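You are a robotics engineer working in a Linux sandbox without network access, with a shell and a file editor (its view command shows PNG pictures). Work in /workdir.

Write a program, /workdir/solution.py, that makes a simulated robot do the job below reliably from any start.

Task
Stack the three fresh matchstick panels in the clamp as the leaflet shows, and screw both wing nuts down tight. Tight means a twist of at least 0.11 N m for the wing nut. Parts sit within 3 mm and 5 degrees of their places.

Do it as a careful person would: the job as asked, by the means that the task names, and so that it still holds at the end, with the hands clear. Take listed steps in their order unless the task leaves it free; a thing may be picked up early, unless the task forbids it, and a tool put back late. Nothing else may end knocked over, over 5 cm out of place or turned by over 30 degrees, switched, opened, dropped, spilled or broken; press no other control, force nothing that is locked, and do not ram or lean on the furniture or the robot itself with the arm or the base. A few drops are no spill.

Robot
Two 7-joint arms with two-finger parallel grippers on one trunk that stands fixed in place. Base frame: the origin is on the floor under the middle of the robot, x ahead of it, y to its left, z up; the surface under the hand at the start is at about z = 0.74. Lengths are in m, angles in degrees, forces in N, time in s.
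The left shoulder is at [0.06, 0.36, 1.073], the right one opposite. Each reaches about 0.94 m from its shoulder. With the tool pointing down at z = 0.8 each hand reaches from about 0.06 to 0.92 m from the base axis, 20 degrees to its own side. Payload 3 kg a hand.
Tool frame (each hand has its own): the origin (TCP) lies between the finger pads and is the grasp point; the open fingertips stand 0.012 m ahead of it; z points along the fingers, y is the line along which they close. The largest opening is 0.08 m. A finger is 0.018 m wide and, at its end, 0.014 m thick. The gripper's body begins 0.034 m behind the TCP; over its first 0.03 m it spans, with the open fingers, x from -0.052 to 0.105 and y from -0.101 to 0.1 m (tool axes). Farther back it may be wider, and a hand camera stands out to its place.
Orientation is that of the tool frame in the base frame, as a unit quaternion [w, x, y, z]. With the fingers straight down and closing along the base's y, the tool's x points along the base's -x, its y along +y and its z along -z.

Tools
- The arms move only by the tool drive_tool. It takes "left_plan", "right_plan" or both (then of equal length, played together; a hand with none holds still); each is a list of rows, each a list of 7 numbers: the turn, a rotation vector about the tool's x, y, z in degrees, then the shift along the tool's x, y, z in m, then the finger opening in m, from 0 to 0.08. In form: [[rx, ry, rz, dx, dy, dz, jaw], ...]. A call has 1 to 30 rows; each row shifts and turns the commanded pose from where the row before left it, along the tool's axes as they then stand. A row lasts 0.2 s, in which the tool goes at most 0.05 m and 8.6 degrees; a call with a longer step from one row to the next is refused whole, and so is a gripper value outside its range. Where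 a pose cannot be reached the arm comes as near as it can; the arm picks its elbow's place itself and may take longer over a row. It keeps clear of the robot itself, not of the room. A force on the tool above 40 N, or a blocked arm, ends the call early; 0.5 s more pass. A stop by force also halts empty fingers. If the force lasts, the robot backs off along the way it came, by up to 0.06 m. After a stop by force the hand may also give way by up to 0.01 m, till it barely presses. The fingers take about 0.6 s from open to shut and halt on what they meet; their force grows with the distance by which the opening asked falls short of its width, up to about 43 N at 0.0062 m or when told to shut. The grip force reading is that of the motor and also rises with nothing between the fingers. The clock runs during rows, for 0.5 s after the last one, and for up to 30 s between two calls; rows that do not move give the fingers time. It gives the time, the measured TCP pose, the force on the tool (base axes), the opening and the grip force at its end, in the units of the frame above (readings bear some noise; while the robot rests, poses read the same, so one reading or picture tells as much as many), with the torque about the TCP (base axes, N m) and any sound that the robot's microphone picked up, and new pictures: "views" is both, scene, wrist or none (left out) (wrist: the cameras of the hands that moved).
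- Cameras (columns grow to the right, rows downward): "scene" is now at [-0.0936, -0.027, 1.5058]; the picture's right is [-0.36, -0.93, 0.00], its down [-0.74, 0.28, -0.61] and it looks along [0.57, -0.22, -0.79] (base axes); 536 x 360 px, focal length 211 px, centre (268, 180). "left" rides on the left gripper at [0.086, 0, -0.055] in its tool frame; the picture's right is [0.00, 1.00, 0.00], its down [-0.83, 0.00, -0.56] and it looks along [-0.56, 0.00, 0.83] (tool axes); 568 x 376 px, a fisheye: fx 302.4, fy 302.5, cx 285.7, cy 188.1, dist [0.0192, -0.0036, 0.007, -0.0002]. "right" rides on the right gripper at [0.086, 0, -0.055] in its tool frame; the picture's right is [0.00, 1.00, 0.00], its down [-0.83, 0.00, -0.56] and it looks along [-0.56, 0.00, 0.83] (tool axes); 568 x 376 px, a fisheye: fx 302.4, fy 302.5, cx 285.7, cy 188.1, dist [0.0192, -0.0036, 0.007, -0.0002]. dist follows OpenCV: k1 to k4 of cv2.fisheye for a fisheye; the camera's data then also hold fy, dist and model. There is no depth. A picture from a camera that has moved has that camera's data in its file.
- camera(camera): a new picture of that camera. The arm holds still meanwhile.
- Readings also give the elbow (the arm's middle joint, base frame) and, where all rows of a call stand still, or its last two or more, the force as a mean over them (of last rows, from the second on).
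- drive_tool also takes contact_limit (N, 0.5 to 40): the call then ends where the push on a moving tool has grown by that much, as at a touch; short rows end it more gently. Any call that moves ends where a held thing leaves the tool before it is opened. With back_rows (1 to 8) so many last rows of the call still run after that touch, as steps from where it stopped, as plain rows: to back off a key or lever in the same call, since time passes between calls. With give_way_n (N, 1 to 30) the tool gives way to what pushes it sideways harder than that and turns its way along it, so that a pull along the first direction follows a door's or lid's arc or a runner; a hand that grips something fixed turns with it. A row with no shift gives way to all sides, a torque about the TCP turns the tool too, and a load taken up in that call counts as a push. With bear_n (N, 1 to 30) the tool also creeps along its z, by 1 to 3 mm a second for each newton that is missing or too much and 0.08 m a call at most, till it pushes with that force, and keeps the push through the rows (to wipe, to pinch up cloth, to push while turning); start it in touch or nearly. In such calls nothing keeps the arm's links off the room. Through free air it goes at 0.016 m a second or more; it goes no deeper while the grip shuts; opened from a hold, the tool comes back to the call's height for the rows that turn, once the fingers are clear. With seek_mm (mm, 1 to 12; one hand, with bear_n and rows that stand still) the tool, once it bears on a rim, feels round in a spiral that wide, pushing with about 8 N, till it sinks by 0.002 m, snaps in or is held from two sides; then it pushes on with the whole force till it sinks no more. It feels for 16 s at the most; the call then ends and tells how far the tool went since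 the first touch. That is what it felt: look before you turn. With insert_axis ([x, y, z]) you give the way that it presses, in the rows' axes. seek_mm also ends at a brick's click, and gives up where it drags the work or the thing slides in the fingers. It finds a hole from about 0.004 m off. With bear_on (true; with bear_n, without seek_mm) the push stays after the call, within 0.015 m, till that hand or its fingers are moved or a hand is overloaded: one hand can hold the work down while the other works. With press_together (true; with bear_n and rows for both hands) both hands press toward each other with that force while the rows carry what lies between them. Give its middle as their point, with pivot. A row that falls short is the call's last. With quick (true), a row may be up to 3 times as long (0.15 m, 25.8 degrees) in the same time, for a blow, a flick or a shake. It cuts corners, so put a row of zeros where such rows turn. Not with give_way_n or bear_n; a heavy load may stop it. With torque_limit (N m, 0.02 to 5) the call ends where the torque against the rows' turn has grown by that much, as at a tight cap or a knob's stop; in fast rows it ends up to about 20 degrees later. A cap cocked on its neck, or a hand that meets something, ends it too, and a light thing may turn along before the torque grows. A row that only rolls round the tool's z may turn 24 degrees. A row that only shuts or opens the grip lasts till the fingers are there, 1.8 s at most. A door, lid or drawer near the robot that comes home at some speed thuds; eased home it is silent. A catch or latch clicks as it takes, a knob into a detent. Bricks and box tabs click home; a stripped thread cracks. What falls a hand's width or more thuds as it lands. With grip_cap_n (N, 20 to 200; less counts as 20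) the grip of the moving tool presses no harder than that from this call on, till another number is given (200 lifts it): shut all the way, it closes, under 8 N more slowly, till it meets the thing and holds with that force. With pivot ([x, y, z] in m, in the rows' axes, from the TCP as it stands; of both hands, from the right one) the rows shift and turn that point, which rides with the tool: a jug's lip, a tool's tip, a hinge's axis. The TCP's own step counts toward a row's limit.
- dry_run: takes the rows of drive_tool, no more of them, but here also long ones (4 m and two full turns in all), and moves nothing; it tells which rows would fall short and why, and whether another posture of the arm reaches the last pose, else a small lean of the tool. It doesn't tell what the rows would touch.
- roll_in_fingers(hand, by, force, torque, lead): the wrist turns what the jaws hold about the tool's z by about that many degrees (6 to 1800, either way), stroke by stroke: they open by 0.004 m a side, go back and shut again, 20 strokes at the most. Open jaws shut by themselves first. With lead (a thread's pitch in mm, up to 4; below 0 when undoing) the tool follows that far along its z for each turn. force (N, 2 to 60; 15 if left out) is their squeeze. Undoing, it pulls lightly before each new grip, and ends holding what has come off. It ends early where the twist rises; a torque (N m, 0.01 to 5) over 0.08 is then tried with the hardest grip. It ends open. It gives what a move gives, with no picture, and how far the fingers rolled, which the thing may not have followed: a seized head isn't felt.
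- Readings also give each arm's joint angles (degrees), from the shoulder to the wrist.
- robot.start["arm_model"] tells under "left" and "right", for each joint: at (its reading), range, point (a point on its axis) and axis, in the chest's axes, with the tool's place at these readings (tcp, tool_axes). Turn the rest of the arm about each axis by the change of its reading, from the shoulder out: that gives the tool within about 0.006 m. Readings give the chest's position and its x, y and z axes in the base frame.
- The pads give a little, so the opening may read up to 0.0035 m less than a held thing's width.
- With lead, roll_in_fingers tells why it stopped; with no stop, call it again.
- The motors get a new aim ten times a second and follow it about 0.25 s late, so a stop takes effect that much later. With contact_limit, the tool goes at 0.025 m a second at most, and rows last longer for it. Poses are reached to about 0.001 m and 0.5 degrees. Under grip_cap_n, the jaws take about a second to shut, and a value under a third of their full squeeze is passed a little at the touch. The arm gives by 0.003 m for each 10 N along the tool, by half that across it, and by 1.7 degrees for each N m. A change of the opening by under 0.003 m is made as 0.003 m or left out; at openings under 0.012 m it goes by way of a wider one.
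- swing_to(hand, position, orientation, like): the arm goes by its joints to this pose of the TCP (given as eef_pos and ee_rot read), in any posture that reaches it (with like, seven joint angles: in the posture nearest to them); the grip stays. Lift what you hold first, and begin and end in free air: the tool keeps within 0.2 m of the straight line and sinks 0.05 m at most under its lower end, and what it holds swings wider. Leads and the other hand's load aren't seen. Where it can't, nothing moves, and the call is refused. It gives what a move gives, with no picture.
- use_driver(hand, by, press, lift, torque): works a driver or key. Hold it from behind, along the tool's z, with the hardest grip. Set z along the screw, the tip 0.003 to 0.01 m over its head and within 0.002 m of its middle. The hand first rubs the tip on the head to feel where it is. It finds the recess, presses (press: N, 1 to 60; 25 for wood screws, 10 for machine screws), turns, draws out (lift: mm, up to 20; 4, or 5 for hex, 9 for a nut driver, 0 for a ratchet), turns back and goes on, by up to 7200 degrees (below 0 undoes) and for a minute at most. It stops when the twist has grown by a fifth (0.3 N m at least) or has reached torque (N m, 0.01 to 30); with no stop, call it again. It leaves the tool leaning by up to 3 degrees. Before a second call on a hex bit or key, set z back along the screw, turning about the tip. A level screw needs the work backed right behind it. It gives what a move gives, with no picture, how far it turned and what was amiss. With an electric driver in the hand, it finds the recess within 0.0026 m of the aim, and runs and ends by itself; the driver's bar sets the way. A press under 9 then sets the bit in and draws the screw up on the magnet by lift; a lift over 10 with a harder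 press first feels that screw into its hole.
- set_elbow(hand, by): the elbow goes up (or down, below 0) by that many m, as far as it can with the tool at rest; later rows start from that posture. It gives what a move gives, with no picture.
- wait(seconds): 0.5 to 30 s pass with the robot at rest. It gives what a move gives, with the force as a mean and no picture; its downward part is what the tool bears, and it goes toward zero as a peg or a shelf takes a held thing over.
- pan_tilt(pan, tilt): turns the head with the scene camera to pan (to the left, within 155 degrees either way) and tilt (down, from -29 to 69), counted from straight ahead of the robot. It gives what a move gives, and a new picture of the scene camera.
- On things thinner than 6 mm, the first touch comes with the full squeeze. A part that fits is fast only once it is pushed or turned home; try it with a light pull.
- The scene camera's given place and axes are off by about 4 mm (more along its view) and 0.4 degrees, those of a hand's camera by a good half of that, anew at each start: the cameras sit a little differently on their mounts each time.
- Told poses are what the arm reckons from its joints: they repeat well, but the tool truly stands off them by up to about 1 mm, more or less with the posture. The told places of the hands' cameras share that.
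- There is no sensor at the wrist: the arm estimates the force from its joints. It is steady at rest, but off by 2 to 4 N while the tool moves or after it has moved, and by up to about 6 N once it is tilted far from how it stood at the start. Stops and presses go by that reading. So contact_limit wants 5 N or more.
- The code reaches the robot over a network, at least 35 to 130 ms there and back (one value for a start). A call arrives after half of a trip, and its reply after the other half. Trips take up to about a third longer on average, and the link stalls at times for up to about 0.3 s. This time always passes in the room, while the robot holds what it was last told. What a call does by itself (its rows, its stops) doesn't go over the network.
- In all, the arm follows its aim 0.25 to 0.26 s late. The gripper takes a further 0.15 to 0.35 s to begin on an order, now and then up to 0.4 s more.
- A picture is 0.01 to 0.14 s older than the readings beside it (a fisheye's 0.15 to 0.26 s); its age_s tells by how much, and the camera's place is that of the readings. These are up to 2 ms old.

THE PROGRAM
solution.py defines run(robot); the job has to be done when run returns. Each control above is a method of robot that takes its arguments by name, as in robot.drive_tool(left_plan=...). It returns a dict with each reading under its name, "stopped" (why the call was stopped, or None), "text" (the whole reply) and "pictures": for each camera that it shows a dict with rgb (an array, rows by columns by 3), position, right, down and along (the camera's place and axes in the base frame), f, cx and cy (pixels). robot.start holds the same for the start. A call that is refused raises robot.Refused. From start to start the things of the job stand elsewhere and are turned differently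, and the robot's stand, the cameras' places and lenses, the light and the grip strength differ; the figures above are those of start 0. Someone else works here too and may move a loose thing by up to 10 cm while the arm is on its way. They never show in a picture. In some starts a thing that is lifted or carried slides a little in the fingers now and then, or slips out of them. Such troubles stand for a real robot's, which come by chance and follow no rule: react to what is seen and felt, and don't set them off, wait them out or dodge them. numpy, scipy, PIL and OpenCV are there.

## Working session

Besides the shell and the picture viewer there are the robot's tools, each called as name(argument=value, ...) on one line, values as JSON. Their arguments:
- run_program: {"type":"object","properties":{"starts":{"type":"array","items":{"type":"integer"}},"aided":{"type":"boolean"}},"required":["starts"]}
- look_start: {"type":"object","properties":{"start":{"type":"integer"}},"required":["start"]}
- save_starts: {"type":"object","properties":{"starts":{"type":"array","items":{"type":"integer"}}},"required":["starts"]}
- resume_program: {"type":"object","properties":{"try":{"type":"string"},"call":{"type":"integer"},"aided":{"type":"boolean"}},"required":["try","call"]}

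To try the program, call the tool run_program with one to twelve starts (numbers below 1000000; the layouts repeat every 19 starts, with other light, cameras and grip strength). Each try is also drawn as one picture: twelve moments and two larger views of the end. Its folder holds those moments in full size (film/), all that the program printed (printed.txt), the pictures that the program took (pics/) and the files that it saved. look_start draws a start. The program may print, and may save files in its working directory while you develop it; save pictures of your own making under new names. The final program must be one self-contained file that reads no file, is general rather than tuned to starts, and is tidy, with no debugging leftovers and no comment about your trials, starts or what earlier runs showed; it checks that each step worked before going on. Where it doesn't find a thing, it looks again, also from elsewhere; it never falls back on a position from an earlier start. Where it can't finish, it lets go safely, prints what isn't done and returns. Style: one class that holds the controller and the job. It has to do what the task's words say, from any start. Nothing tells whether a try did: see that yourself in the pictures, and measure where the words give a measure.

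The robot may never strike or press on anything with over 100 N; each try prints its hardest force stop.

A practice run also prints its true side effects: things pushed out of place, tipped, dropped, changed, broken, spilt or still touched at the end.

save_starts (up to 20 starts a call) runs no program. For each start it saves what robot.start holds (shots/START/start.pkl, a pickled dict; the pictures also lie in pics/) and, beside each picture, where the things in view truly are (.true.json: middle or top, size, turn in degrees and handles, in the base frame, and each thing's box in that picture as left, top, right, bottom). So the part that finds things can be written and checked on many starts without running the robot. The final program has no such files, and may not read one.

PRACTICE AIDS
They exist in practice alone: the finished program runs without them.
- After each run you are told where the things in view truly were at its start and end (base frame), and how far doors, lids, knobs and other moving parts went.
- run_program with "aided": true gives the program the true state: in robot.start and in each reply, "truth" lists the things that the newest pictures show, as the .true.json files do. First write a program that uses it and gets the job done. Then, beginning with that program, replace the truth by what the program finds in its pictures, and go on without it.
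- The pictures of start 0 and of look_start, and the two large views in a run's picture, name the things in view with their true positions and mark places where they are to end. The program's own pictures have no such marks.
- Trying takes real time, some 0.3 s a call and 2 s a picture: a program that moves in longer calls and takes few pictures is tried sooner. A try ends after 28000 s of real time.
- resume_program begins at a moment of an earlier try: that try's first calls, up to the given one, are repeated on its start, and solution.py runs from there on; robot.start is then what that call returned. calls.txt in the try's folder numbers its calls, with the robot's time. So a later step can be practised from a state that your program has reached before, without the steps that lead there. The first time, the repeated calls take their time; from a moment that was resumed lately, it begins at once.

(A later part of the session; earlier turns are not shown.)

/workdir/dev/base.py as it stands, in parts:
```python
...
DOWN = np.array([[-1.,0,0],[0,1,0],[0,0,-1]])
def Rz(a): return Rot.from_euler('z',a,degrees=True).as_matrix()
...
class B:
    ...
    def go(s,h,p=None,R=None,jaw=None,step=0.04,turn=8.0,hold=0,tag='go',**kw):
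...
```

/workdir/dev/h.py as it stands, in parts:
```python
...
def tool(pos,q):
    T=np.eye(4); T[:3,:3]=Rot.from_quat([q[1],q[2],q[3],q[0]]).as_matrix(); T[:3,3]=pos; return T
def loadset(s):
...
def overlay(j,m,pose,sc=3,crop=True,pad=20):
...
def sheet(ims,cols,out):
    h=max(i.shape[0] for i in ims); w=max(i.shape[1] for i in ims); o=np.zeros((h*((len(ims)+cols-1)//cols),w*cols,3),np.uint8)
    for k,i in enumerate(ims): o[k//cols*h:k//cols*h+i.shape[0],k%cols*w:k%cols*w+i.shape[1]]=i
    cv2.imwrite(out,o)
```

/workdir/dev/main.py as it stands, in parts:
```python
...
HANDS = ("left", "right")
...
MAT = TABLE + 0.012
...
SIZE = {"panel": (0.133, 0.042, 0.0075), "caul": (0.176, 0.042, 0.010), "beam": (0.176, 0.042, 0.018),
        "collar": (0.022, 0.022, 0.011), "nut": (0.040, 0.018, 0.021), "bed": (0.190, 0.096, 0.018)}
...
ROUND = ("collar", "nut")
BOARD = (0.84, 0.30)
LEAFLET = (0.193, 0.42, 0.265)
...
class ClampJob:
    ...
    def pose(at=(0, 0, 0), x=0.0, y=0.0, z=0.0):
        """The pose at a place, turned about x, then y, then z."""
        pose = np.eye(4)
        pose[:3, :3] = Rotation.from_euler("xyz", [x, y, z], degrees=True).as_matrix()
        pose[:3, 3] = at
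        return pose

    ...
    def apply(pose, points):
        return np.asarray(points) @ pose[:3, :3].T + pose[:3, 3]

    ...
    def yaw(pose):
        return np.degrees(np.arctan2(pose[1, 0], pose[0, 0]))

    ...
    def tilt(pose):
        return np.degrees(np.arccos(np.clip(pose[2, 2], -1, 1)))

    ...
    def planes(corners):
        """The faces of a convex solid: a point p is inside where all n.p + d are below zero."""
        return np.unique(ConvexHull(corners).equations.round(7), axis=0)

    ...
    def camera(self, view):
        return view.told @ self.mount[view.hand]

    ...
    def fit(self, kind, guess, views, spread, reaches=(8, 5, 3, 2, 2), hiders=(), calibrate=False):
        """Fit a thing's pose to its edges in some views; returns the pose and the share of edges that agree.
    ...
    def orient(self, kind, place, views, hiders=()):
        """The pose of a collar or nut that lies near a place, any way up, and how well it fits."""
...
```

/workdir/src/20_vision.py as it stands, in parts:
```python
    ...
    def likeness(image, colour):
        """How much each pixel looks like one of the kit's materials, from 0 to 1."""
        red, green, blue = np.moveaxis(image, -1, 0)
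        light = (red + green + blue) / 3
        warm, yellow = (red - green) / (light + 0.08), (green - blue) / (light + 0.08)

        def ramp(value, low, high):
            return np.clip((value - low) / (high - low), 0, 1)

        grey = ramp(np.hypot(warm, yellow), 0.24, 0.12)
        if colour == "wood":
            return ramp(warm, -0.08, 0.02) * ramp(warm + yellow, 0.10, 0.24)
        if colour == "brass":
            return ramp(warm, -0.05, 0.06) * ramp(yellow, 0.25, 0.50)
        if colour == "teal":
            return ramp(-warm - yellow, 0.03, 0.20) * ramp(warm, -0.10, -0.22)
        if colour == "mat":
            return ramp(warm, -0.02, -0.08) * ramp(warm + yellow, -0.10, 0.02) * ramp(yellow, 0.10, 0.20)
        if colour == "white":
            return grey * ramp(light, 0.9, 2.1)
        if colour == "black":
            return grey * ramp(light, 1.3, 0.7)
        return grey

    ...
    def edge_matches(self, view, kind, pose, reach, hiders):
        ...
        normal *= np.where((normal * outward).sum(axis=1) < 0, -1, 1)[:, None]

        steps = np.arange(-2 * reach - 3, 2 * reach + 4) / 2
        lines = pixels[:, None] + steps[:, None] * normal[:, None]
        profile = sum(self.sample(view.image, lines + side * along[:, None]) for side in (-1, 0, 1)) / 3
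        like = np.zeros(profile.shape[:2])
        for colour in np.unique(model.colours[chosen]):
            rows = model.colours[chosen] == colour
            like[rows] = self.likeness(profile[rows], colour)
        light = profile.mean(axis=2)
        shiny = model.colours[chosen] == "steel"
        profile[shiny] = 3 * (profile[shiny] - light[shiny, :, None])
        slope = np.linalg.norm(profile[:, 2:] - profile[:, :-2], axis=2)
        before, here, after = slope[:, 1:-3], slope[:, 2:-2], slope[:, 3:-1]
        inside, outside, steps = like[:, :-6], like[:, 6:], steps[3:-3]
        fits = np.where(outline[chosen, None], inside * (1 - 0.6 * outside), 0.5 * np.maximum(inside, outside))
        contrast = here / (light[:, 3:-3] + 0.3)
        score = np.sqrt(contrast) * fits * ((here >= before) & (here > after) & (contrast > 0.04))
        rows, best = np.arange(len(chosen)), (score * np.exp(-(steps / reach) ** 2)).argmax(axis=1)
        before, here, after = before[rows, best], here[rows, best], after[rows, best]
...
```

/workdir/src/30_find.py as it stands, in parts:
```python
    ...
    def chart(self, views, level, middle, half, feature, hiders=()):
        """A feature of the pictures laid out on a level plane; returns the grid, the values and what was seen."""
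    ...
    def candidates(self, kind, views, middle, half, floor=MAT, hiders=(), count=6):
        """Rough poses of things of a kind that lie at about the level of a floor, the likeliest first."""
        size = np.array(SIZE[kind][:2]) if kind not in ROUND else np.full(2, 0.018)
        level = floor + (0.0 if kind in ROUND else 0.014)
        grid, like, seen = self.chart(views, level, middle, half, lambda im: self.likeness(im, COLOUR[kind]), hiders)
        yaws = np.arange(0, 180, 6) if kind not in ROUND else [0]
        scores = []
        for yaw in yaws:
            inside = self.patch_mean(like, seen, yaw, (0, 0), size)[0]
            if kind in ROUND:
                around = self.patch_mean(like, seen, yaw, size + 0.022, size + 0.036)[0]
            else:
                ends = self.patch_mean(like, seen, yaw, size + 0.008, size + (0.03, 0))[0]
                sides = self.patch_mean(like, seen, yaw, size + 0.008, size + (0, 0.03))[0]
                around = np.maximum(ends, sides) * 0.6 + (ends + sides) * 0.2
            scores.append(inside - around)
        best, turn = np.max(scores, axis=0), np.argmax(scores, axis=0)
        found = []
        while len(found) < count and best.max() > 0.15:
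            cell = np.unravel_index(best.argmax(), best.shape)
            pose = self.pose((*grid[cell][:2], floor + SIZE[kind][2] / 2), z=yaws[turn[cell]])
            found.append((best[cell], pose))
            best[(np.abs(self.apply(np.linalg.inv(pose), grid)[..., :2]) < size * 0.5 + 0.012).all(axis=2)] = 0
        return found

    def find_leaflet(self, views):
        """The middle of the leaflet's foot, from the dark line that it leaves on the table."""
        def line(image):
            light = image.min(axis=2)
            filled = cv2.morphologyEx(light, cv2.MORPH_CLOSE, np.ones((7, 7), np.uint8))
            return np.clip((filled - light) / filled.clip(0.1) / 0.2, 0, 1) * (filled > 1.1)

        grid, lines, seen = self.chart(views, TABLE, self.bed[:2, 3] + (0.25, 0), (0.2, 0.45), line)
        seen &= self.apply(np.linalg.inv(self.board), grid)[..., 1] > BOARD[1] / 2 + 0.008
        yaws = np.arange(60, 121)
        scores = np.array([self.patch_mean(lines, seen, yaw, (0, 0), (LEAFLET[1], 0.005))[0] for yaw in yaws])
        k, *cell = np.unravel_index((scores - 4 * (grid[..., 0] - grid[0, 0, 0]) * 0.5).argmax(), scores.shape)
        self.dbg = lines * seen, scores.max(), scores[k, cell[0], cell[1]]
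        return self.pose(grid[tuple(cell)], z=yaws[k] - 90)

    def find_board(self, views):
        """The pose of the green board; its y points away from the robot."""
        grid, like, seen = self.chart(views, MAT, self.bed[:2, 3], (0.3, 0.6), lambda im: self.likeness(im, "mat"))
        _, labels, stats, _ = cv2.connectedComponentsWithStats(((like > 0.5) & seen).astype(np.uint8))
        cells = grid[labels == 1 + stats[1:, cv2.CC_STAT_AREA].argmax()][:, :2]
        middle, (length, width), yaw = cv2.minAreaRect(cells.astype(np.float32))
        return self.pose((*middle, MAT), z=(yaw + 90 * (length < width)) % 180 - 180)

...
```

View /workdir/dev/a.png

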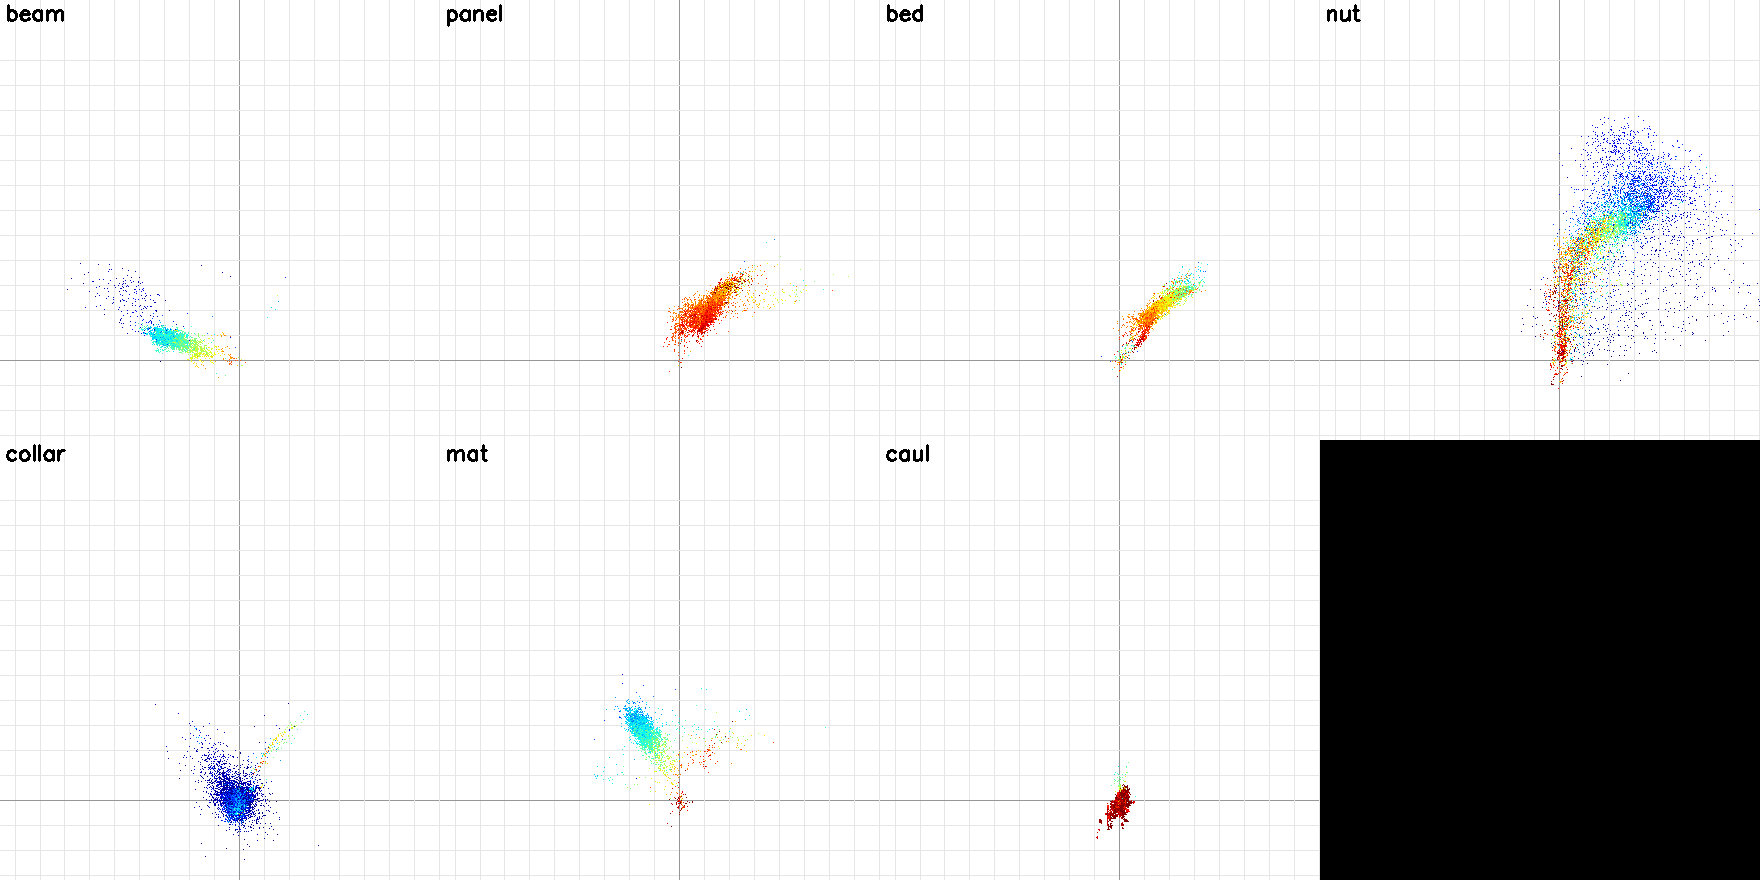

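```bash
cd /workdir && python - <<'E'
s=open('src/20_vision.py').read()
a=s.index('        grey = ramp(np.hypot'); b=s.index('        if colour == "white":')
s=s[:a]+'''        if colour == "wood":
            return ramp(warm, -0.08, -0.01) * ramp(warm + yellow, 0.05, 0.14)
        if colour == "brass":
            return ramp(warm, -0.07, 0.0) * ramp(yellow - 0.6 * warm, 0.17, 0.29)
        if colour == "teal":
            return ramp(-warm, 0.06, 0.14) * ramp(warm + yellow, 0.02, -0.08)
        if colour == "mat":
            return ramp(-warm, 0.02, 0.08) * ramp(warm + yellow, -0.02, 0.06) * ramp(yellow, 0.08, 0.18)
        grey = ramp(np.hypot(warm, yellow), 0.24, 0.12)
'''+s[b:]
s=s.replace('''            like[rows] = self.likeness(profile[rows], colour)
''','''            like[rows] = self.likeness(profile[rows], colour)
        if kind == "nut":
            like = np.maximum(like, 0.6 * (profile[..., 0] > 1.8))
''')
open('src/20_vision.py','w').write(s)
s=open('src/30_find.py').read()
s=s.replace('''        size = np.array(SIZE[kind][:2]) if kind not in ROUND else np.full(2, 0.018)
''','''        size = np.full(2, 0.018) if kind in ROUND else np.array(SIZE[kind][:2]) + 0.014 * (kind == "bed")
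''')
s=s.replace('''        yaws = np.arange(0, 180, 6)''','''        if kind == "nut":
            like = cv2.morphologyEx(like, cv2.MORPH_CLOSE, np.ones((5, 5), np.uint8))
        yaws = np.arange(0, 180, 6)''')
s=s.replace('''        found = []
''','''        best[~self.on_work_area(grid, 0.0 if kind == "bed" else 0.07)] = 0
        found = []
''')
s=s.replace('''    def find_leaflet(self''','''    def on_work_area(self, points, margin):
        """Whether points lie over the board, within a margin round it, or between it and the leaflet."""
        x, y, _ = np.moveaxis(self.apply(np.linalg.inv(self.board), points), -1, 0)
        return (np.abs(x) < BOARD[0] / 2 + margin) & (-BOARD[1] / 2 - margin < y) & (y < BOARD[1] / 2 + 2 * margin)

    def find_leaflet(self''')
s=s.replace("self.chart(views, MAT, self.bed[:2, 3], (0.3, 0.6),","self.chart(views, MAT, (0.55, -0.1), (0.35, 0.75),").replace("self.bed[:2, 3] + (0.25, 0), (0.2, 0.45)","self.board[:2, 3] + (0.25, 0), (0.2, 0.45)")
open('src/30_find.py','w').write(s)
E
cat > dev/t5.py <<'E'
from h import *
ims=[]
for s in map(int,sys.argv[1:]):
    j,V,things=loadset(s); S=[v for v in V if v.tag=='survey']; t0=time.time()
    def err(k,p):
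        e=[(np.linalg.norm((p-q)[:2,3])*1e3,(j.yaw(p)-j.yaw(q)+90)%180-90) for kk,q,t in things if kk==k]
        if not e: return (999,0)
        return min(e)
    j.board=j.find_board(S); print(s,'board %.0f %.0f'%err('board',j.board),end=' ')
    L=j.find_leaflet(S); print('leaf %.0f %.0f'%err('leaflet',L@j.pose((LEAFLET[0]/2,0,0),z=90)),'%.2f'%j.dbg[2],end=' ')
    wedge=np.array([(x,y,z) for y in(-.22,.22) for x,z in((-.003,0),(.196,0),(.0965,.275))]); H=[(L,j.planes(wedge))]
    for k in ['bed','panel','caul','beam','collar','nut']:
        c=j.candidates(k,S,j.board[:2,3]+(0.03,0),(0.3,0.55),hiders=H); ok=[(a,err(k,p)) for a,p in c if err(k,p)[0]<20]; bad=[(a,p) for a,p in c if err(k,p)[0]>=20]
        print('|',k[:4],len(ok),'%.2f e%.0f'%(min([a for a,e in ok],default=0),max([e[0] for a,e in ok],default=0)),'X%.2f'%bad[0][0] if bad else '',end=' ')
    print()
E
python dev/t5.py $(seq 0 17)
```

```text
0 board 3 0 leaf 3 1 0.72 | bed 1 0.87 e2 X0.30 | pane 3 0.90 e3 X0.50 | caul 2 0.92 e5 X0.36 | beam 1 0.90 e6 X0.19 | coll 2 0.74 e6 X0.52 | nut 2 0.78 e5 X0.27 
1 board 1 0 leaf 15 0 0.65 | bed 1 0.84 e1 X0.30 | pane 3 0.94 e4 X0.50 | caul 2 0.86 e2 X0.38 | beam 1 0.92 e3 X0.19 | coll 2 0.83 e3 X0.74 | nut 2 0.49 e7 X0.20 
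2 board 2 0 leaf 3 -1 0.60 | bed 1 0.81 e1 X0.33 | pane 3 0.94 e1 X0.50 | caul 2 0.94 e2 X0.31 | beam 1 0.92 e3 X0.21 | coll 2 0.88 e5 X0.58 | nut 3 0.31 e12 X0.22 
3 board 1 0 leaf 5 0 0.53 | bed 1 0.79 e5 X0.28 | pane 3 0.69 e4 X0.47 | caul 2 0.86 e3 X0.40 | beam 1 0.95 e3 X0.20 | coll 2 0.91 e6 X0.77 | nut 2 0.67 e4 X0.26 
4 board 3 0 leaf 7 0 0.69 | bed 1 0.86 e1 X0.30 | pane 3 0.94 e4 X0.50 | caul 2 0.92 e5 X0.33 | beam 1 0.96 e4 X0.21 | coll 2 0.82 e2 X0.39 | nut 2 0.57 e5 X0.20 
5 board 3 0 leaf 2 0 0.82 | bed 1 0.82 e2 X0.33 | pane 3 0.96 e3 X0.48 | caul 2 0.90 e4 X0.38 | beam 1 0.90 e2 X0.19 | coll 2 0.82 e5 X0.64 | nut 2 0.67 e4 X0.34 
6 board 2 0 leaf 0 0 0.71 | bed 1 0.85 e3 X0.30 | pane 3 0.94 e1 X0.49 | caul 2 0.92 e4 X0.33 | beam 1 0.91 e4 X0.32 | coll 2 0.84 e5 X0.58 | nut 3 0.21 e14 X0.23 
7 board 2 0 leaf 9 0 0.63 | bed 1 0.85 e5 X0.30 | pane 3 0.95 e3 X0.48 | caul 2 0.93 e2 X0.30 | beam 1 0.96 e2 X0.20 | coll 2 0.81 e5 X0.67 | nut 2 0.55 e2 X0.29 
8 board 2 0 leaf 10 0 0.61 | bed 1 0.78 e1 X0.30 | pane 3 0.86 e1 X0.50 | caul 2 0.90 e3 X0.30 | beam 1 0.92 e4 X0.19 | coll 2 0.87 e4 X0.54 | nut 2 0.88 e2 X0.22 
9 board 2 0 leaf 4 1 0.71 | bed 1 0.80 e3 X0.30 | pane 3 0.93 e4 X0.47 | caul 2 0.94 e3 X0.31 | beam 1 0.91 e3 X0.24 | coll 2 0.84 e4 X0.56 | nut 2 0.63 e8 X0.24 
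10 board 1 0 leaf 6 0 0.68 | bed 1 0.78 e1 X0.31 | pane 3 0.92 e4 X0.45 | caul 2 0.93 e5 X0.34 | beam 1 0.95 e2 X0.22 | coll 2 0.91 e5 X0.54 | nut 2 0.65 e6 X0.23 
11 board 2 0 leaf 3 -1 0.55 | bed 1 0.84 e3 X0.29 | pane 3 0.82 e5 X0.48 | caul 2 0.84 e3 X0.33 | beam 1 0.94 e3 X0.35 | coll 2 0.72 e3 X0.50 | nut 2 0.80 e5 X0.26 
12 board 2 0 leaf 3 0 0.67 | bed 1 0.76 e2 X0.30 | pane 3 0.90 e2 X0.48 | caul 2 0.94 e2 X0.33 | beam 1 0.91 e2 X0.20 | coll 2 0.91 e4 X0.54 | nut 2 0.76 e5 X0.21 
13 board 1 0 leaf 8 0 0.49 | bed 1 0.79 e2 X0.30 | pane 3 0.95 e2 X0.49 | caul 2 0.91 e3 X0.33 | beam 1 0.94 e3 X0.21 | coll 2 0.85 e4 X0.69 | nut 2 0.83 e3 X0.25 
14 board 4 1 leaf 1 0 0.62 | bed 1 0.76 e6 X0.31 | pane 3 0.85 e3 X0.49 | caul 2 0.88 e6 X0.34 | beam 1 0.84 e5 X0.23 | coll 2 0.90 e4 X0.55 | nut 2 0.44 e8 X0.31 
15 board 3 0 leaf 6 0 0.59 | bed 1 0.76 e3 X0.30 | pane 3 0.91 e3 X0.48 | caul 2 0.94 e3 X0.29 | beam 1 0.93 e5 X0.21 | coll 2 0.84 e4 X0.48 | nut 2 0.68 e4 X0.20 
16 board 3 0 leaf 5 0 0.64 | bed 1 0.84 e2 X0.32 | pane 3 0.96 e1 X0.48 | caul 2 0.92 e4 X0.27 | beam 1 0.95 e4 X0.20 | coll 2 0.74 e5 X0.37 | nut 3 0.24 e18 X0.26 
17 board 3 0 leaf 5 0 0.69 | bed 1 0.82 e1 X0.30 | pane 3 0.96 e2 X0.50 | caul 2 0.94 e3 X0.29 | beam 1 0.94 e1 X0.34 | coll 2 0.88 e4 X0.52 | nut 2 0.87 e5 X0.20 
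```

```bash
cd /workdir && cat > dev/t8.py <<'E'
from h import *
ims=[]
for s in map(int,sys.argv[1:]):
    j,V,things=loadset(s); S=[v for v in V if v.tag=='survey']; bed=[p for k,p,t in things if k=='bed'][0]
    for h in HANDS: j.fit('bed',bed,[v for v in V if v.hand==h and v.tag in('bed','survey')],(.005,.005,.0005,.1,.1,2),reaches=(12,8,5,3,2,2),calibrate=True)
    j.board=j.find_board(S); L=j.find_leaflet(S)
    wedge=np.array([(x,y,z) for y in(-.22,.22) for x,z in((-.003,0),(.196,0),(.0965,.275))]); H=[(L,j.planes(wedge))]+[(bed,p) for p in j.models['bed'].planes]
    def near(k,p): return min([(np.linalg.norm((p-q)[:2,3]),i) for i,(kk,q,t) in enumerate(things) if kk==k])
    def desc(k,p,i):
        q,t=things[i][1:]; tl=j.tilt(p); tt=t['tilt']
        if k=='collar': tl=min(tl,180-tl); tt=tt%180
        return '%.1f z%.1f t%.0f'%(np.linalg.norm((p-q)[:2,3])*1e3,(p-q)[2,3]*1e3,tl-tt)+(' y%.0f'%((j.yaw(p)-j.yaw(q)+90)%180-90) if k=='nut' else '')
    print(s,end=' '); t0=time.time()
    for k in ROUND:
        bad=[]
        for a,p in j.candidates(k,S,j.board[:2,3]+(0.03,0),(0.3,0.55),hiders=H[:1],count=4):
            d,i=near(k,p); vs=sorted(S,key=lambda v:np.linalg.norm(v.told[:3,3]-p[:3,3]))[:4]
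            P,sc=j.orient(k,p[:3,3],vs,H)
            if d>0.02: bad.append(sc); continue
            vs=sorted([v for v in V if v.tag.startswith('near') and k in v.tag],key=lambda v:np.linalg.norm(v.tool[:3,3]-p[:3,3]-[-.02,0,.13]))[:2]
            P2,sc2=j.orient(k,P[:3,3],vs,H)
            print('|',k[0],'%.2f'%sc,desc(k,P,i),'> %.2f'%sc2,desc(k,P2,i),end=' ')
            j.fit(k,P2,vs,(1e-4,)*3+(.1,)*3,(3,),H); ims.append(overlay(j,j.dbg[0][0],P2,200,pad=8))
        print('X%.2f'%max(bad,default=0),end='')
    print(' %.0fs'%(time.time()-t0))
sheet(ims,10,'dev/a.png')
E
python dev/t8.py $(seq 0 17)
```

```text
0 | c 0.91 1.7 z0.3 t52 > 0.95 1.6 z2.0 t1 | c 0.78 1.2 z5.3 t33 > 0.70 2.9 z0.0 t90 X0.34| n 0.64 0.9 z-1.0 t-2 y-1 > 0.82 0.8 z1.1 t1 y0 | n 0.68 0.3 z0.5 t3 y0 > 0.64 2.9 z-4.8 t1 y0 X0.25 3s
1 | c 0.74 0.8 z2.9 t47 > 0.75 1.6 z2.1 t30 | c 0.70 0.4 z5.5 t33 > 0.66 1.6 z4.6 t81 X0.42| n 0.54 1.4 z3.2 t2 y0 > 0.77 0.6 z1.0 t1 y1 | n 0.73 0.3 z-0.6 t3 y-1 > 0.87 0.4 z-0.4 t2 y0 X0.37 3s
2 | c 0.76 2.4 z3.8 t32 > 0.75 3.6 z2.1 t0 | c 0.79 1.3 z3.7 t37 > 0.73 3.1 z2.4 t82 X0.41| n 0.69 1.6 z-0.5 t0 y0 > 0.82 0.8 z-1.7 t1 y1 | n 0.35 5.1 z0.6 t40 y6 > 0.73 2.5 z0.5 t0 y1 | n 0.32 5.9 z-4.2 t66 y-4 > 0.73 2.5 z0.4 t1 y1 X0.75 3s
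3 | c 0.76 1.8 z3.8 t33 > 0.75 0.5 z0.7 t44 | c 0.84 1.3 z7.3 t24 > 0.75 2.2 z-1.3 t4 X0.46| n 0.79 0.7 z-0.7 t5 y2 > 0.61 1.1 z-0.5 t3 y0 | n 0.65 1.2 z-2.4 t2 y2 > 0.83 1.2 z-0.2 t2 y-0 X0.67 3s
4 | c 0.81 0.6 z6.6 t29 > 0.70 1.2 z1.9 t4 | c 0.78 0.5 z-0.5 t3 > 0.37 9.4 z-8.9 t36 X0.31| n 0.56 4.6 z-12.3 t134 y11 > 0.74 0.9 z0.9 t2 y1 | n 0.72 0.9 z1.0 t1 y-1 > 0.87 0.5 z-0.9 t1 y-0 X0.22 3s
5 | c 0.75 0.5 z5.7 t75 > 0.73 1.8 z-0.7 t24 | c 0.71 1.7 z3.5 t85 > 0.74 0.8 z1.7 t23 X0.46| n 0.85 0.5 z0.5 t2 y-0 > 0.77 0.3 z-0.6 t0 y-0 | n 0.69 0.1 z-1.0 t4 y-1 > 0.82 1.6 z-2.9 t2 y1 X0.41 3s
6 | c 0.90 0.2 z1.1 t52 > 0.92 0.8 z-0.2 t1 | c 0.74 0.2 z5.0 t20 > 0.75 1.6 z0.7 t3 X0.24| n 0.46 5.3 z9.7 t-7 y-48 > 0.69 0.9 z1.3 t2 y1 | n 0.70 0.5 z0.3 t2 y-0 > 0.80 1.9 z2.0 t0 y-0 | n 0.70 0.5 z0.2 t2 y-0 > 0.80 1.8 z2.0 t0 y-0 X0.16 4s
7 | c 0.90 2.6 z3.3 t2 > 0.63 2.4 z3.0 t1 | c 0.72 0.1 z6.1 t43 > 0.74 1.1 z4.1 t87 X0.37| n 0.86 0.7 z1.8 t1 y-1 > 0.33 3.7 z4.4 t90 y29 | n 0.73 0.8 z2.5 t2 y0 > 0.74 2.1 z5.3 t2 y-0 X0.72 3s
8 | c 0.77 0.6 z1.3 t45 > 0.44 6.6 z-2.1 t65 | c 0.75 2.4 z5.3 t35 > 0.68 2.1 z2.0 t87 X0.43| n 0.82 1.2 z0.8 t2 y-0 > 0.65 1.7 z-2.1 t2 y-0 | n 0.79 0.5 z0.2 t2 y-1 > 0.59 1.9 z4.1 t4 y5 X0.16 3s
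9 | c 0.85 1.1 z6.5 t25 > 0.70 1.0 z2.6 t82 | c 0.80 0.8 z6.4 t29 > 0.71 1.8 z0.8 t34 X0.29| n 0.77 1.1 z0.3 t5 y0 > 0.86 1.6 z2.0 t2 y1 | n 0.54 4.4 z-1.4 t17 y-6 > 0.73 1.1 z1.6 t2 y0 X0.19 3s
10 | c 0.75 0.3 z2.0 t51 > 0.44 4.7 z-4.9 t40 | c 0.70 1.1 z5.4 t87 > 0.68 2.7 z-0.0 t90 X0.38| n 0.70 1.3 z0.2 t2 y-1 > 0.76 0.8 z2.6 t1 y-0 | n 0.51 6.1 z-13.4 t-37 y-74 > 0.83 0.8 z0.9 t1 y-0 | n 0.48 8.7 z13.8 t-15 y-50 > 0.84 0.8 z1.0 t1 y-0 X0.41 3s
11 | c 0.78 0.7 z6.7 t40 > 0.71 2.5 z0.6 t31 | c 0.72 1.4 z7.5 t27 > 0.70 1.6 z0.9 t23 X0.32| n 0.71 2.1 z-6.5 t132 y-7 > 0.77 2.8 z-2.3 t2 y-1 | n 0.82 1.3 z0.4 t2 y-1 > 0.66 4.1 z5.7 t2 y1 X0.17 3s
12 | c 0.82 2.2 z1.7 t4 > 0.63 4.7 z-1.6 t51 | c 0.71 0.6 z0.7 t26 > 0.79 2.2 z2.7 t32 X0.34| n 0.61 1.5 z-2.2 t6 y2 > 0.78 1.6 z-1.7 t-1 y0 | n 0.71 1.5 z1.2 t0 y-1 > 0.74 3.8 z4.2 t2 y1 X0.24 3s
13 | c 0.92 1.3 z0.8 t49 > 0.92 2.2 z-3.0 t1 | c 0.80 1.9 z4.2 t79 > 0.79 0.5 z0.4 t24 X0.40| n 0.84 0.7 z0.2 t1 y1 > 0.42 1.1 z-6.2 t115 y1 | n 0.86 0.3 z0.2 t1 y0 > 0.38 2.7 z-6.3 t62 y18 X0.23 3s
14 | c 0.80 0.5 z1.3 t11 > 0.71 0.2 z-0.2 t2 | c 0.70 0.7 z6.9 t30 > 0.72 1.7 z2.2 t32 X0.29| n 0.59 1.4 z0.2 t3 y0 > 0.78 1.7 z-3.8 t1 y1 | n 0.67 0.7 z-1.3 t2 y-1 > 0.87 1.0 z-2.2 t1 y-0 | n 0.66 0.6 z-1.3 t2 y-1 > 0.87 1.0 z-2.2 t1 y-0 X0.21 3s
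15 | c 0.91 1.7 z-0.4 t2 > 0.72 2.5 z1.7 t5 | c 0.77 0.3 z5.0 t23 > 0.81 3.4 z-1.0 t30 X0.26| n 0.71 1.1 z-0.7 t5 y-2 > 0.41 4.3 z-0.6 t62 y45 | n 0.73 0.7 z-2.2 t2 y0 > 0.79 1.1 z3.7 t4 y-3 X0.18 3s
16 | c 0.78 0.7 z7.2 t33 > 0.76 1.0 z1.0 t1 | c 0.71 0.5 z4.6 t31 > 0.72 2.5 z-1.6 t11 X0.33| n 0.85 0.7 z2.2 t1 y1 > 0.63 0.9 z-0.9 t0 y0 | n 0.52 8.9 z-13.3 t8 y6 > 0.77 0.1 z-0.4 t1 y0 X0.21 3s
17 | c 0.90 0.6 z-1.9 t29 > 0.71 0.4 z0.2 t1 | c 0.76 1.1 z5.1 t33 > 0.74 1.1 z1.1 t23 X0.31| n 0.85 0.2 z0.7 t2 y1 > 0.69 0.7 z1.4 t1 y1 | n 0.72 0.5 z0.2 t0 y1 > 0.73 0.8 z0.1 t2 y1 X0.19 3s
```

View /workdir/dev/a.png

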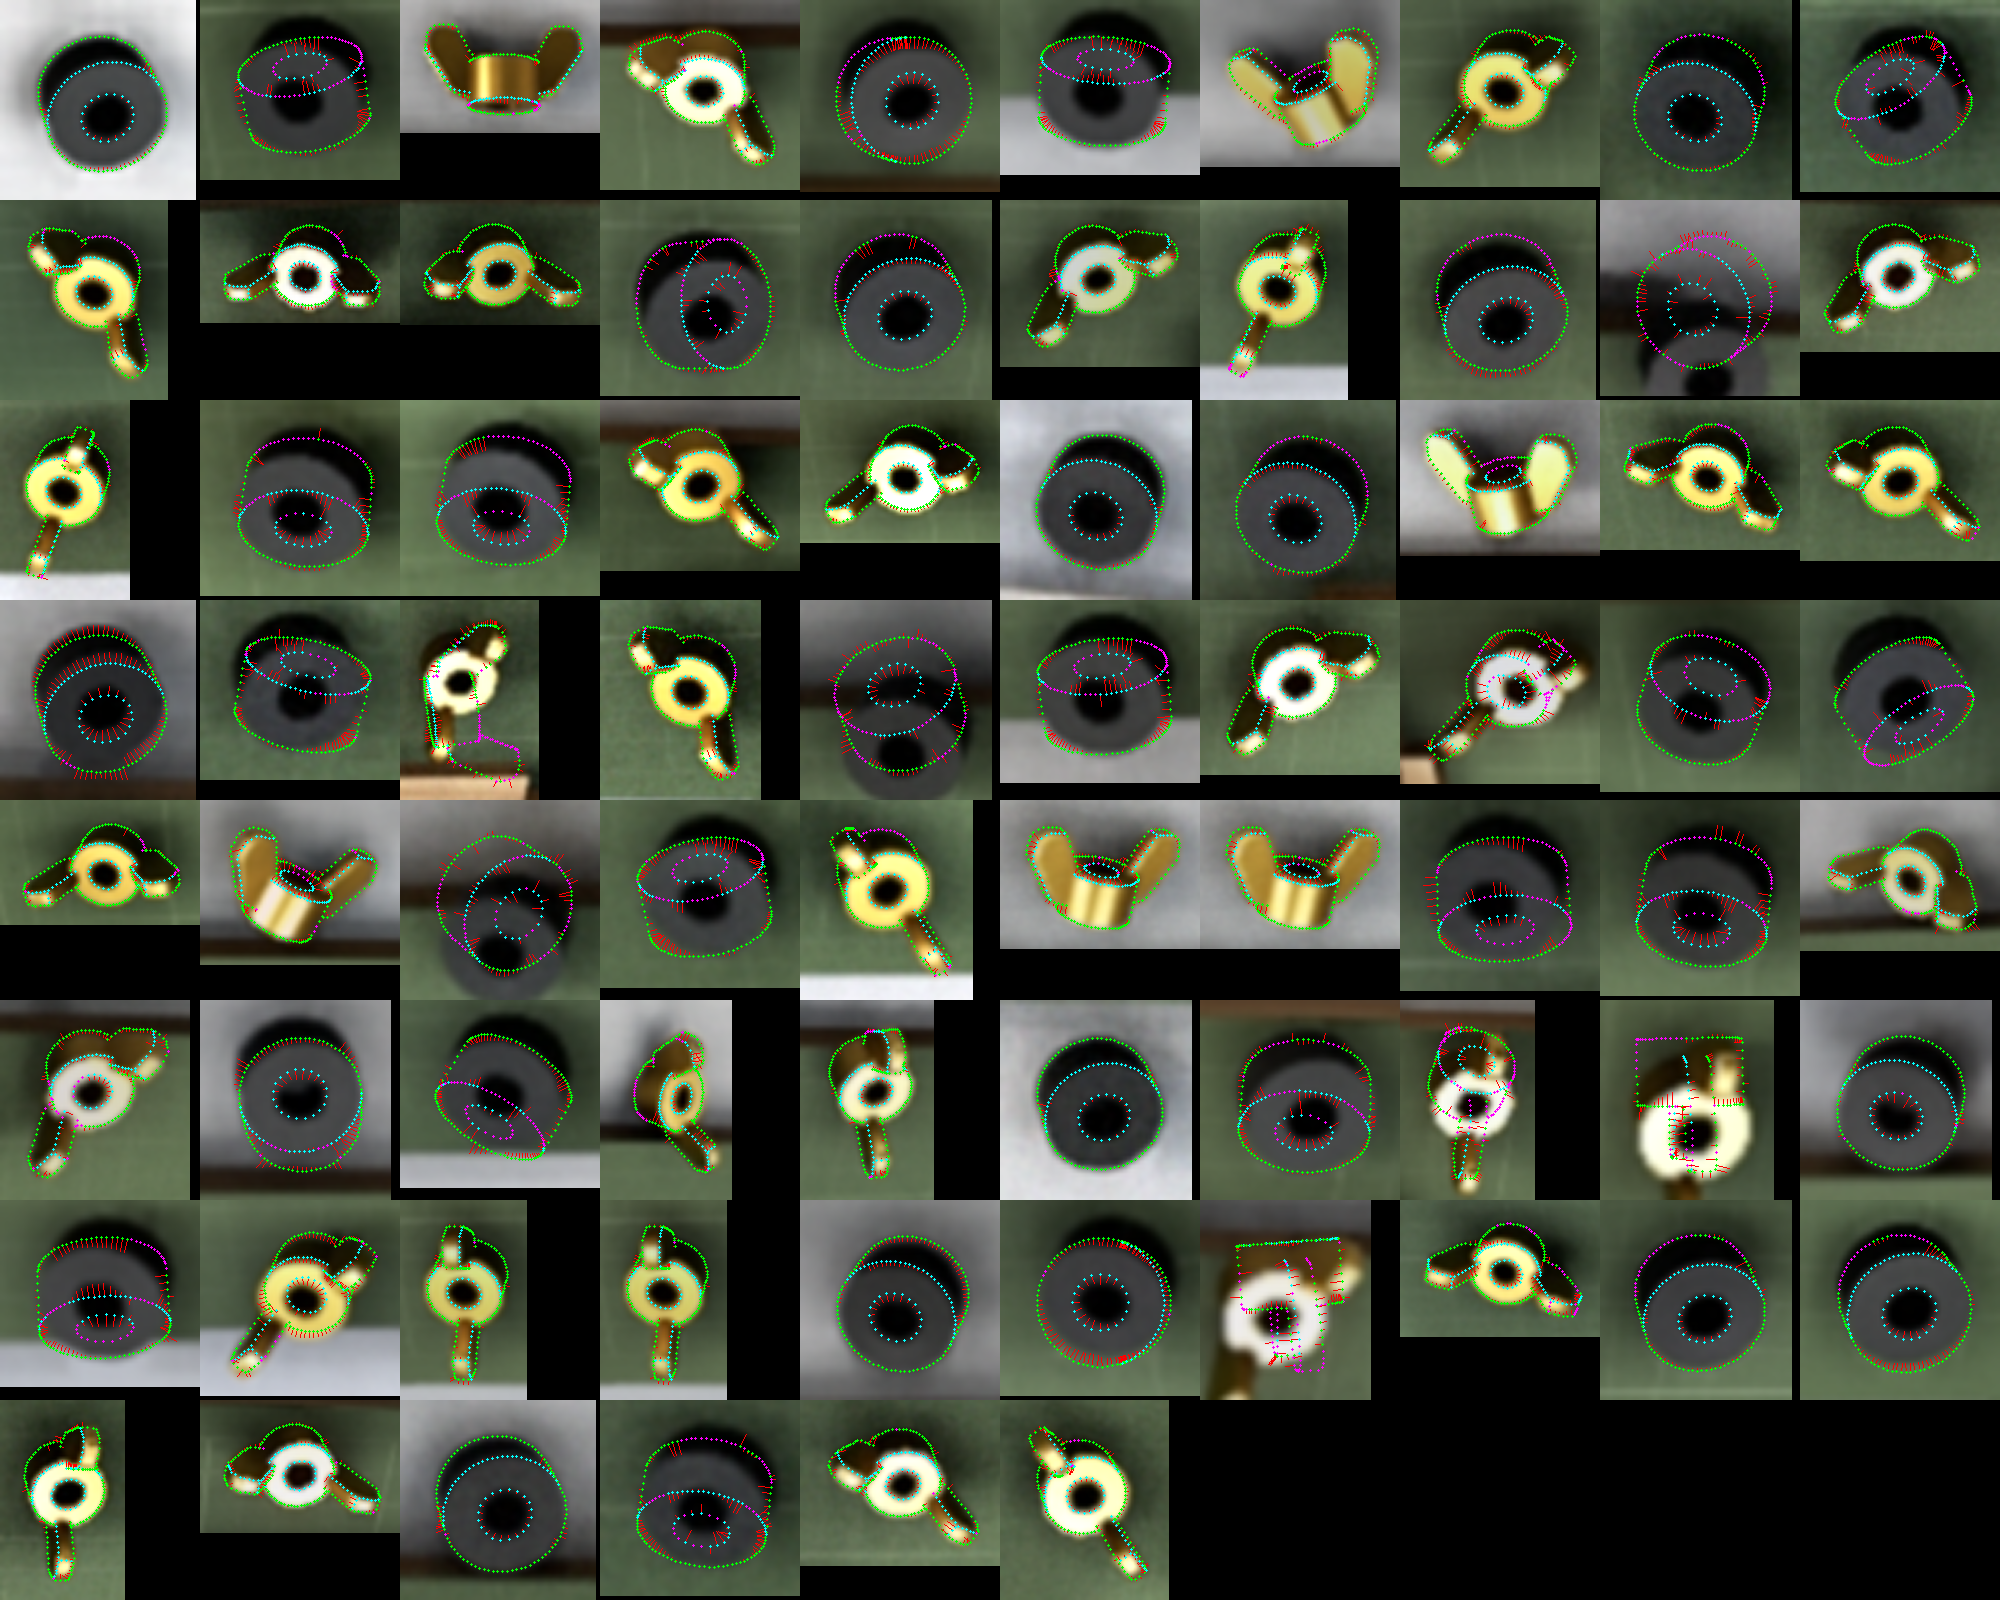

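```bash
cd /workdir && cat > dev/e11.py <<'E'
def run(robot):
    b=B(robot); b.quiet=True
    b.go('left',[0.35,0.5,1.06])
    def shift(a,c):
        g=[cv2.cvtColor(x['rgb'],cv2.COLOR_RGB2GRAY)[60:250,100:460].astype(np.float32) for x in (a,c)]
        w=np.eye(2,3,dtype=np.float32); cv2.findTransformECC(g[0],g[1],w,cv2.MOTION_TRANSLATION,(3,50,1e-5),None,5); return w[:,2].round(2)
    b.go('right',[0.52,-0.2,0.9],DOWN)
    for hold in (0,1,2,3):
        for p,R in (([0.52,-0.1,0.9],DOWN),([0.52,-0.2,0.9],Rz(90)@DOWN),([0.52,-0.25,0.9],DOWN)):
            b.go('right',p,R,hold=hold); r=robot.camera(camera='right'); a=r['pictures']['right']; p1=b.st['right_eef_pos']
            w=robot.wait(seconds=1.5); c=robot.camera(camera='right')['pictures']['right']
            print(hold,shift(a,c),(np.array(c['position'])-a['position'])*1000,(np.array(w['right_eef_pos'])-p1)*1000,a['age_s'])
    print(r.keys())
    d=robot.dry_run(right_plan=[[0,0,0,0,0,-0.1,0.08],[0,0,0,-0.9,0,0,0.08]]); print(d)
    d=robot.dry_run(right_plan=[[0,0,100,0,0,-0.1,0.08],[0,40,0,0,0,0,0.08]]); print(d)
    d=robot.dry_run(right_plan=[[0,0,170,0,0,-0.1,0.08],[0,0,0,0,0,0,0.08]]); print(d)
    d=robot.dry_run(right_plan=[[0,0,0,0,0,-0.1,0.08],[0,0,0,0.45,0.2,0,0.08]]); print(d)
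E
cat dev/base.py dev/e11.py > solution.py
```

```text
(no output)
```

run_program(starts=[0], aided=true)

```text
start 0: the program ran to its end; ended at 65 s after 54 calls; force stops 0; side effects: none; picture: runs/016_start0/film.png
truly, at the start (base frame, m): fresh panel middle [0.614, 0.065, 0.766], turned -90.0 degrees; caul middle [0.534, -0.41, 0.767], turned -90.0 degrees; fresh panel middle [0.524, 0.065, 0.766], turned -90.0 degrees; caul middle [0.444, -0.41, 0.767], turned -90.0 degrees; fresh panel middle [0.434, 0.065, 0.766], turned -90.0 degrees; clamp beam middle [0.609, -0.5, 0.761], turned -89.0 degrees; collar middle [0.636, -0.229, 0.757], turned 120.0 degrees; collar middle [0.706, -0.312, 0.745], turned 169.0 degrees; wing nut middle [0.345, -0.172, 0.748], turned 90.0 degrees; wing nut middle [0.378, -0.234, 0.762], turned 47.0 degrees; clamp bed middle [0.539, -0.17, 0.803], turned -90.0 degrees; clamp kit board middle [0.524, -0.17, 0.751], turned -90.0 degrees; clamp kit leaflet middle [0.834, -0.187, 0.873], turned -84.0 degrees
truly, at the end (base frame, m): fresh panel middle [0.614, 0.065, 0.766], turned -90.0 degrees; caul middle [0.534, -0.41, 0.767], turned -90.0 degrees; fresh panel middle [0.524, 0.065, 0.766], turned -90.0 degrees; caul middle [0.444, -0.41, 0.767], turned -90.0 degrees; fresh panel middle [0.434, 0.065, 0.766], turned -90.0 degrees; clamp beam middle [0.609, -0.5, 0.761], turned -89.0 degrees; collar middle [0.636, -0.229, 0.757], turned 120.0 degrees; collar middle [0.706, -0.312, 0.745], turned 169.0 degrees; wing nut middle [0.345, -0.172, 0.748], turned 90.0 degrees; wing nut middle [0.378, -0.234, 0.762], turned 47.0 degrees; clamp bed middle [0.539, -0.17, 0.803], turned -90.0 degrees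; clamp kit board middle [0.524, -0.17, 0.751], turned -90.0 degrees; clamp kit leaflet middle [0.834, -0.187, 0.873], turned -84.0 degrees
0.234, 0.762], 'size': [0.04, 0.018, 0.021], 'yaw': 47.0, 'tilt': 0, 'foot_top_z': [0.752, 0.773]}, {'name': 'clamp bed', 'centre': [0.539, -0.17, 0.803], 'size': [0.19, 0.096, 0.102], 'yaw': -90.0, 'tilt': 0, 'foot_top_z': [0.752, 0.854]}, {'name': 'clamp kit board', 'centre': [0.524, -0.17, 0.751], 'size': [0.84, 0.3, 0.022], 'yaw': -90.0, 'tilt': 0, 'foot_top_z': [0.74, 0.762]}, {'name': 'clamp kit leaflet', 'centre': [0.834, -0.187, 0.873], 'size': [0.42, 0.193, 0.265], 'yaw': -84.0, 'tilt': 0, 'foot_top_z': [0.74, 1.005]}], 'pictures': {}}
{'stopped': None, 'text': 'every row is in reach', 'every row is in reach': '', 'truth': [{'name': 'fresh panel', 'centre': [0.614, 0.065, 0.766], 'size': [0.133, 0.042, 0.008], 'yaw': -90.0, 'tilt': 0, 'foot_top_z': [0.762, 0.769]}, {'name': 'caul', 'centre': [0.534, -0.41, 0.767], 'size': [0.176, 0.042, 0.01], 'yaw': -90.0, 'tilt': 0, 'foot_top_z': [0.762, 0.772]}, {'name': 'fresh panel', 'centre': [0.524, 0.065, 0.766], 'size': [0.133, 0.042, 0.008], 'yaw': -90.0, 'tilt': 0, 'foot_top_z': [0.762, 0.769]}, {'name': 'caul', 'centre': [0.444, -0.41, 0.767], 'size': [0.176, 0.042, 0.01], 'yaw': -90.0, 'tilt': 0, 'foot_top_z': [0.762, 0.772]}, {'name': 'fresh panel', 'centre': [0.434, 0.065, 0.766], 'size': [0.133, 0.042, 0.008], 'yaw': -90.0, 'tilt': 0, 'foot_top_z': [0.762, 0.769]}, {'name': 'clamp beam', 'centre': [0.609, -0.5, 0.761], 'size': [0.176, 0.042, 0.018], 'yaw': -89.0, 'tilt': 0, 'foot_top_z': [0.752, 0.77]}, {'name': 'collar', 'centre': [0.636, -0.229, 0.757], 'size': [0.022, 0.022, 0.011], 'yaw': 120.0, 'tilt': 0, 'foot_top_z': [0.752, 0.763]}, {'name': 'collar', 'centre': [0.706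, -0.312, 0.745], 'size': [0.022, 0.022, 0.011], 'yaw': 169.0, 'tilt': 180, 'foot_top_z': [0.74, 0.751]}, {'name': 'wing nut', 'centre': [0.345, -0.172, 0.748], 'size': [0.04, 0.018, 0.021], 'yaw': 90.0, 'tilt': 125, 'foot_top_z': [0.734, 0.761]}, {'name': 'wing nut', 'centre': [0.378, -0.234, 0.762], 'size': [0.04, 0.018, 0.021], 'yaw': 47.0, 'tilt': 0, 'foot_top_z': [0.752, 0.773]}, {'name': 'clamp bed', 'centre': [0.539, -0.17, 0.803], 'size': [0.19, 0.096, 0.102], 'yaw': -90.0, 'tilt': 0, 'foot_top_z': [0.752, 0.854]}, {'name': 'clamp kit board', 'centre': [0.524, -0.17, 0.751], 'size': [0.84, 0.3, 0.022], 'yaw': -90.0, 'tilt': 0, 'foot_top_z': [0.74, 0.762]}, {'name': 'clamp kit leaflet', 'centre': [0.834, -0.187, 0.873], 'size': [0.42, 0.193, 0.265], 'yaw': -84.0, 'tilt': 0, 'foot_top_z': [0.74, 1.005]}], 'pictures': {}}
```

```bash
cd /workdir && sed "s/'truth': .*//" runs/016_start0/printed.txt | cut -c1-900
```

```text
0 [-0.28  0.45] [-0.1 -0.3  0. ] [0.1 0.  0. ] 0.254
0 [-0.29 -0.02] [ 0.1  0.1 -0.1] [0. 0. 0.] 0.244
0 [ 0.35 -0.25] [ 0.  -0.2  0. ] [0. 0. 0.] 0.234
1 [ 0.3  -0.32] [ 0.  -0.3  0. ] [ 0.  -0.5  0. ] 0.234
1 [-0.11 -0.1 ] [-0.1  0.   0. ] [ 0.   0.1 -0.1] 0.245
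1 [-0.16  0.08] [ 0.  -0.1 -0.1] [-0.1  0.  -0.1] 0.226
2 [ 0.46 -0.23] [ 0.  -0.2  0. ] [ 0.  -0.3  0. ] 0.245
2 [-0.01 -0.12] [0. 0. 0.] [0.1 0.  0. ] 0.247
2 [-0.12  0.09] [ 0.   0.  -0.1] [ 0.   0.  -0.1] 0.249
3 [0.1 0. ] [ 0.  -0.2  0. ] [ 0.  -0.1  0. ] 0.226
3 [ 0.01 -0.04] [0.  0.1 0. ] [0.  0.1 0. ] 0.238
3 [-0.06 -0.03] [0. 0. 0.] [0. 0. 0.] 0.24
dict_keys(['stopped', 'text', 'taken', 'truth', 'pictures'])
{'stopped': None, 'text': 'right hand would fall short: row 2 (row 2: the arm is stretched; short by 0.572 m and 0.0 degrees; no clear posture reaches the last pose from here)', 'right hand would fall short': 'row 2 (row 2: the arm is stretched; short by 0.572 m and 0.0 degrees; no clear posture reaches the last pose from here)', 
{'stopped': None, 'text': 'every row is in reach', 'every row is in reach': '', 
{'stopped': None, 'text': 'right hand would fall short: row 1, 2 (row 1: joint 2, 7 at its end (1 is at the shoulder); short by 0.007 m and 13.0 degrees; another posture of the arm reaches the last pose)', 'right hand would fall short': 'row 1, 2 (row 1: joint 2, 7 at its end (1 is at the shoulder); short by 0.007 m and 13.0 degrees; another posture of the arm reaches the last pose)', 
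{'stopped': None, 'text': 'every row is in reach', 'every row is in reach': '', 
```

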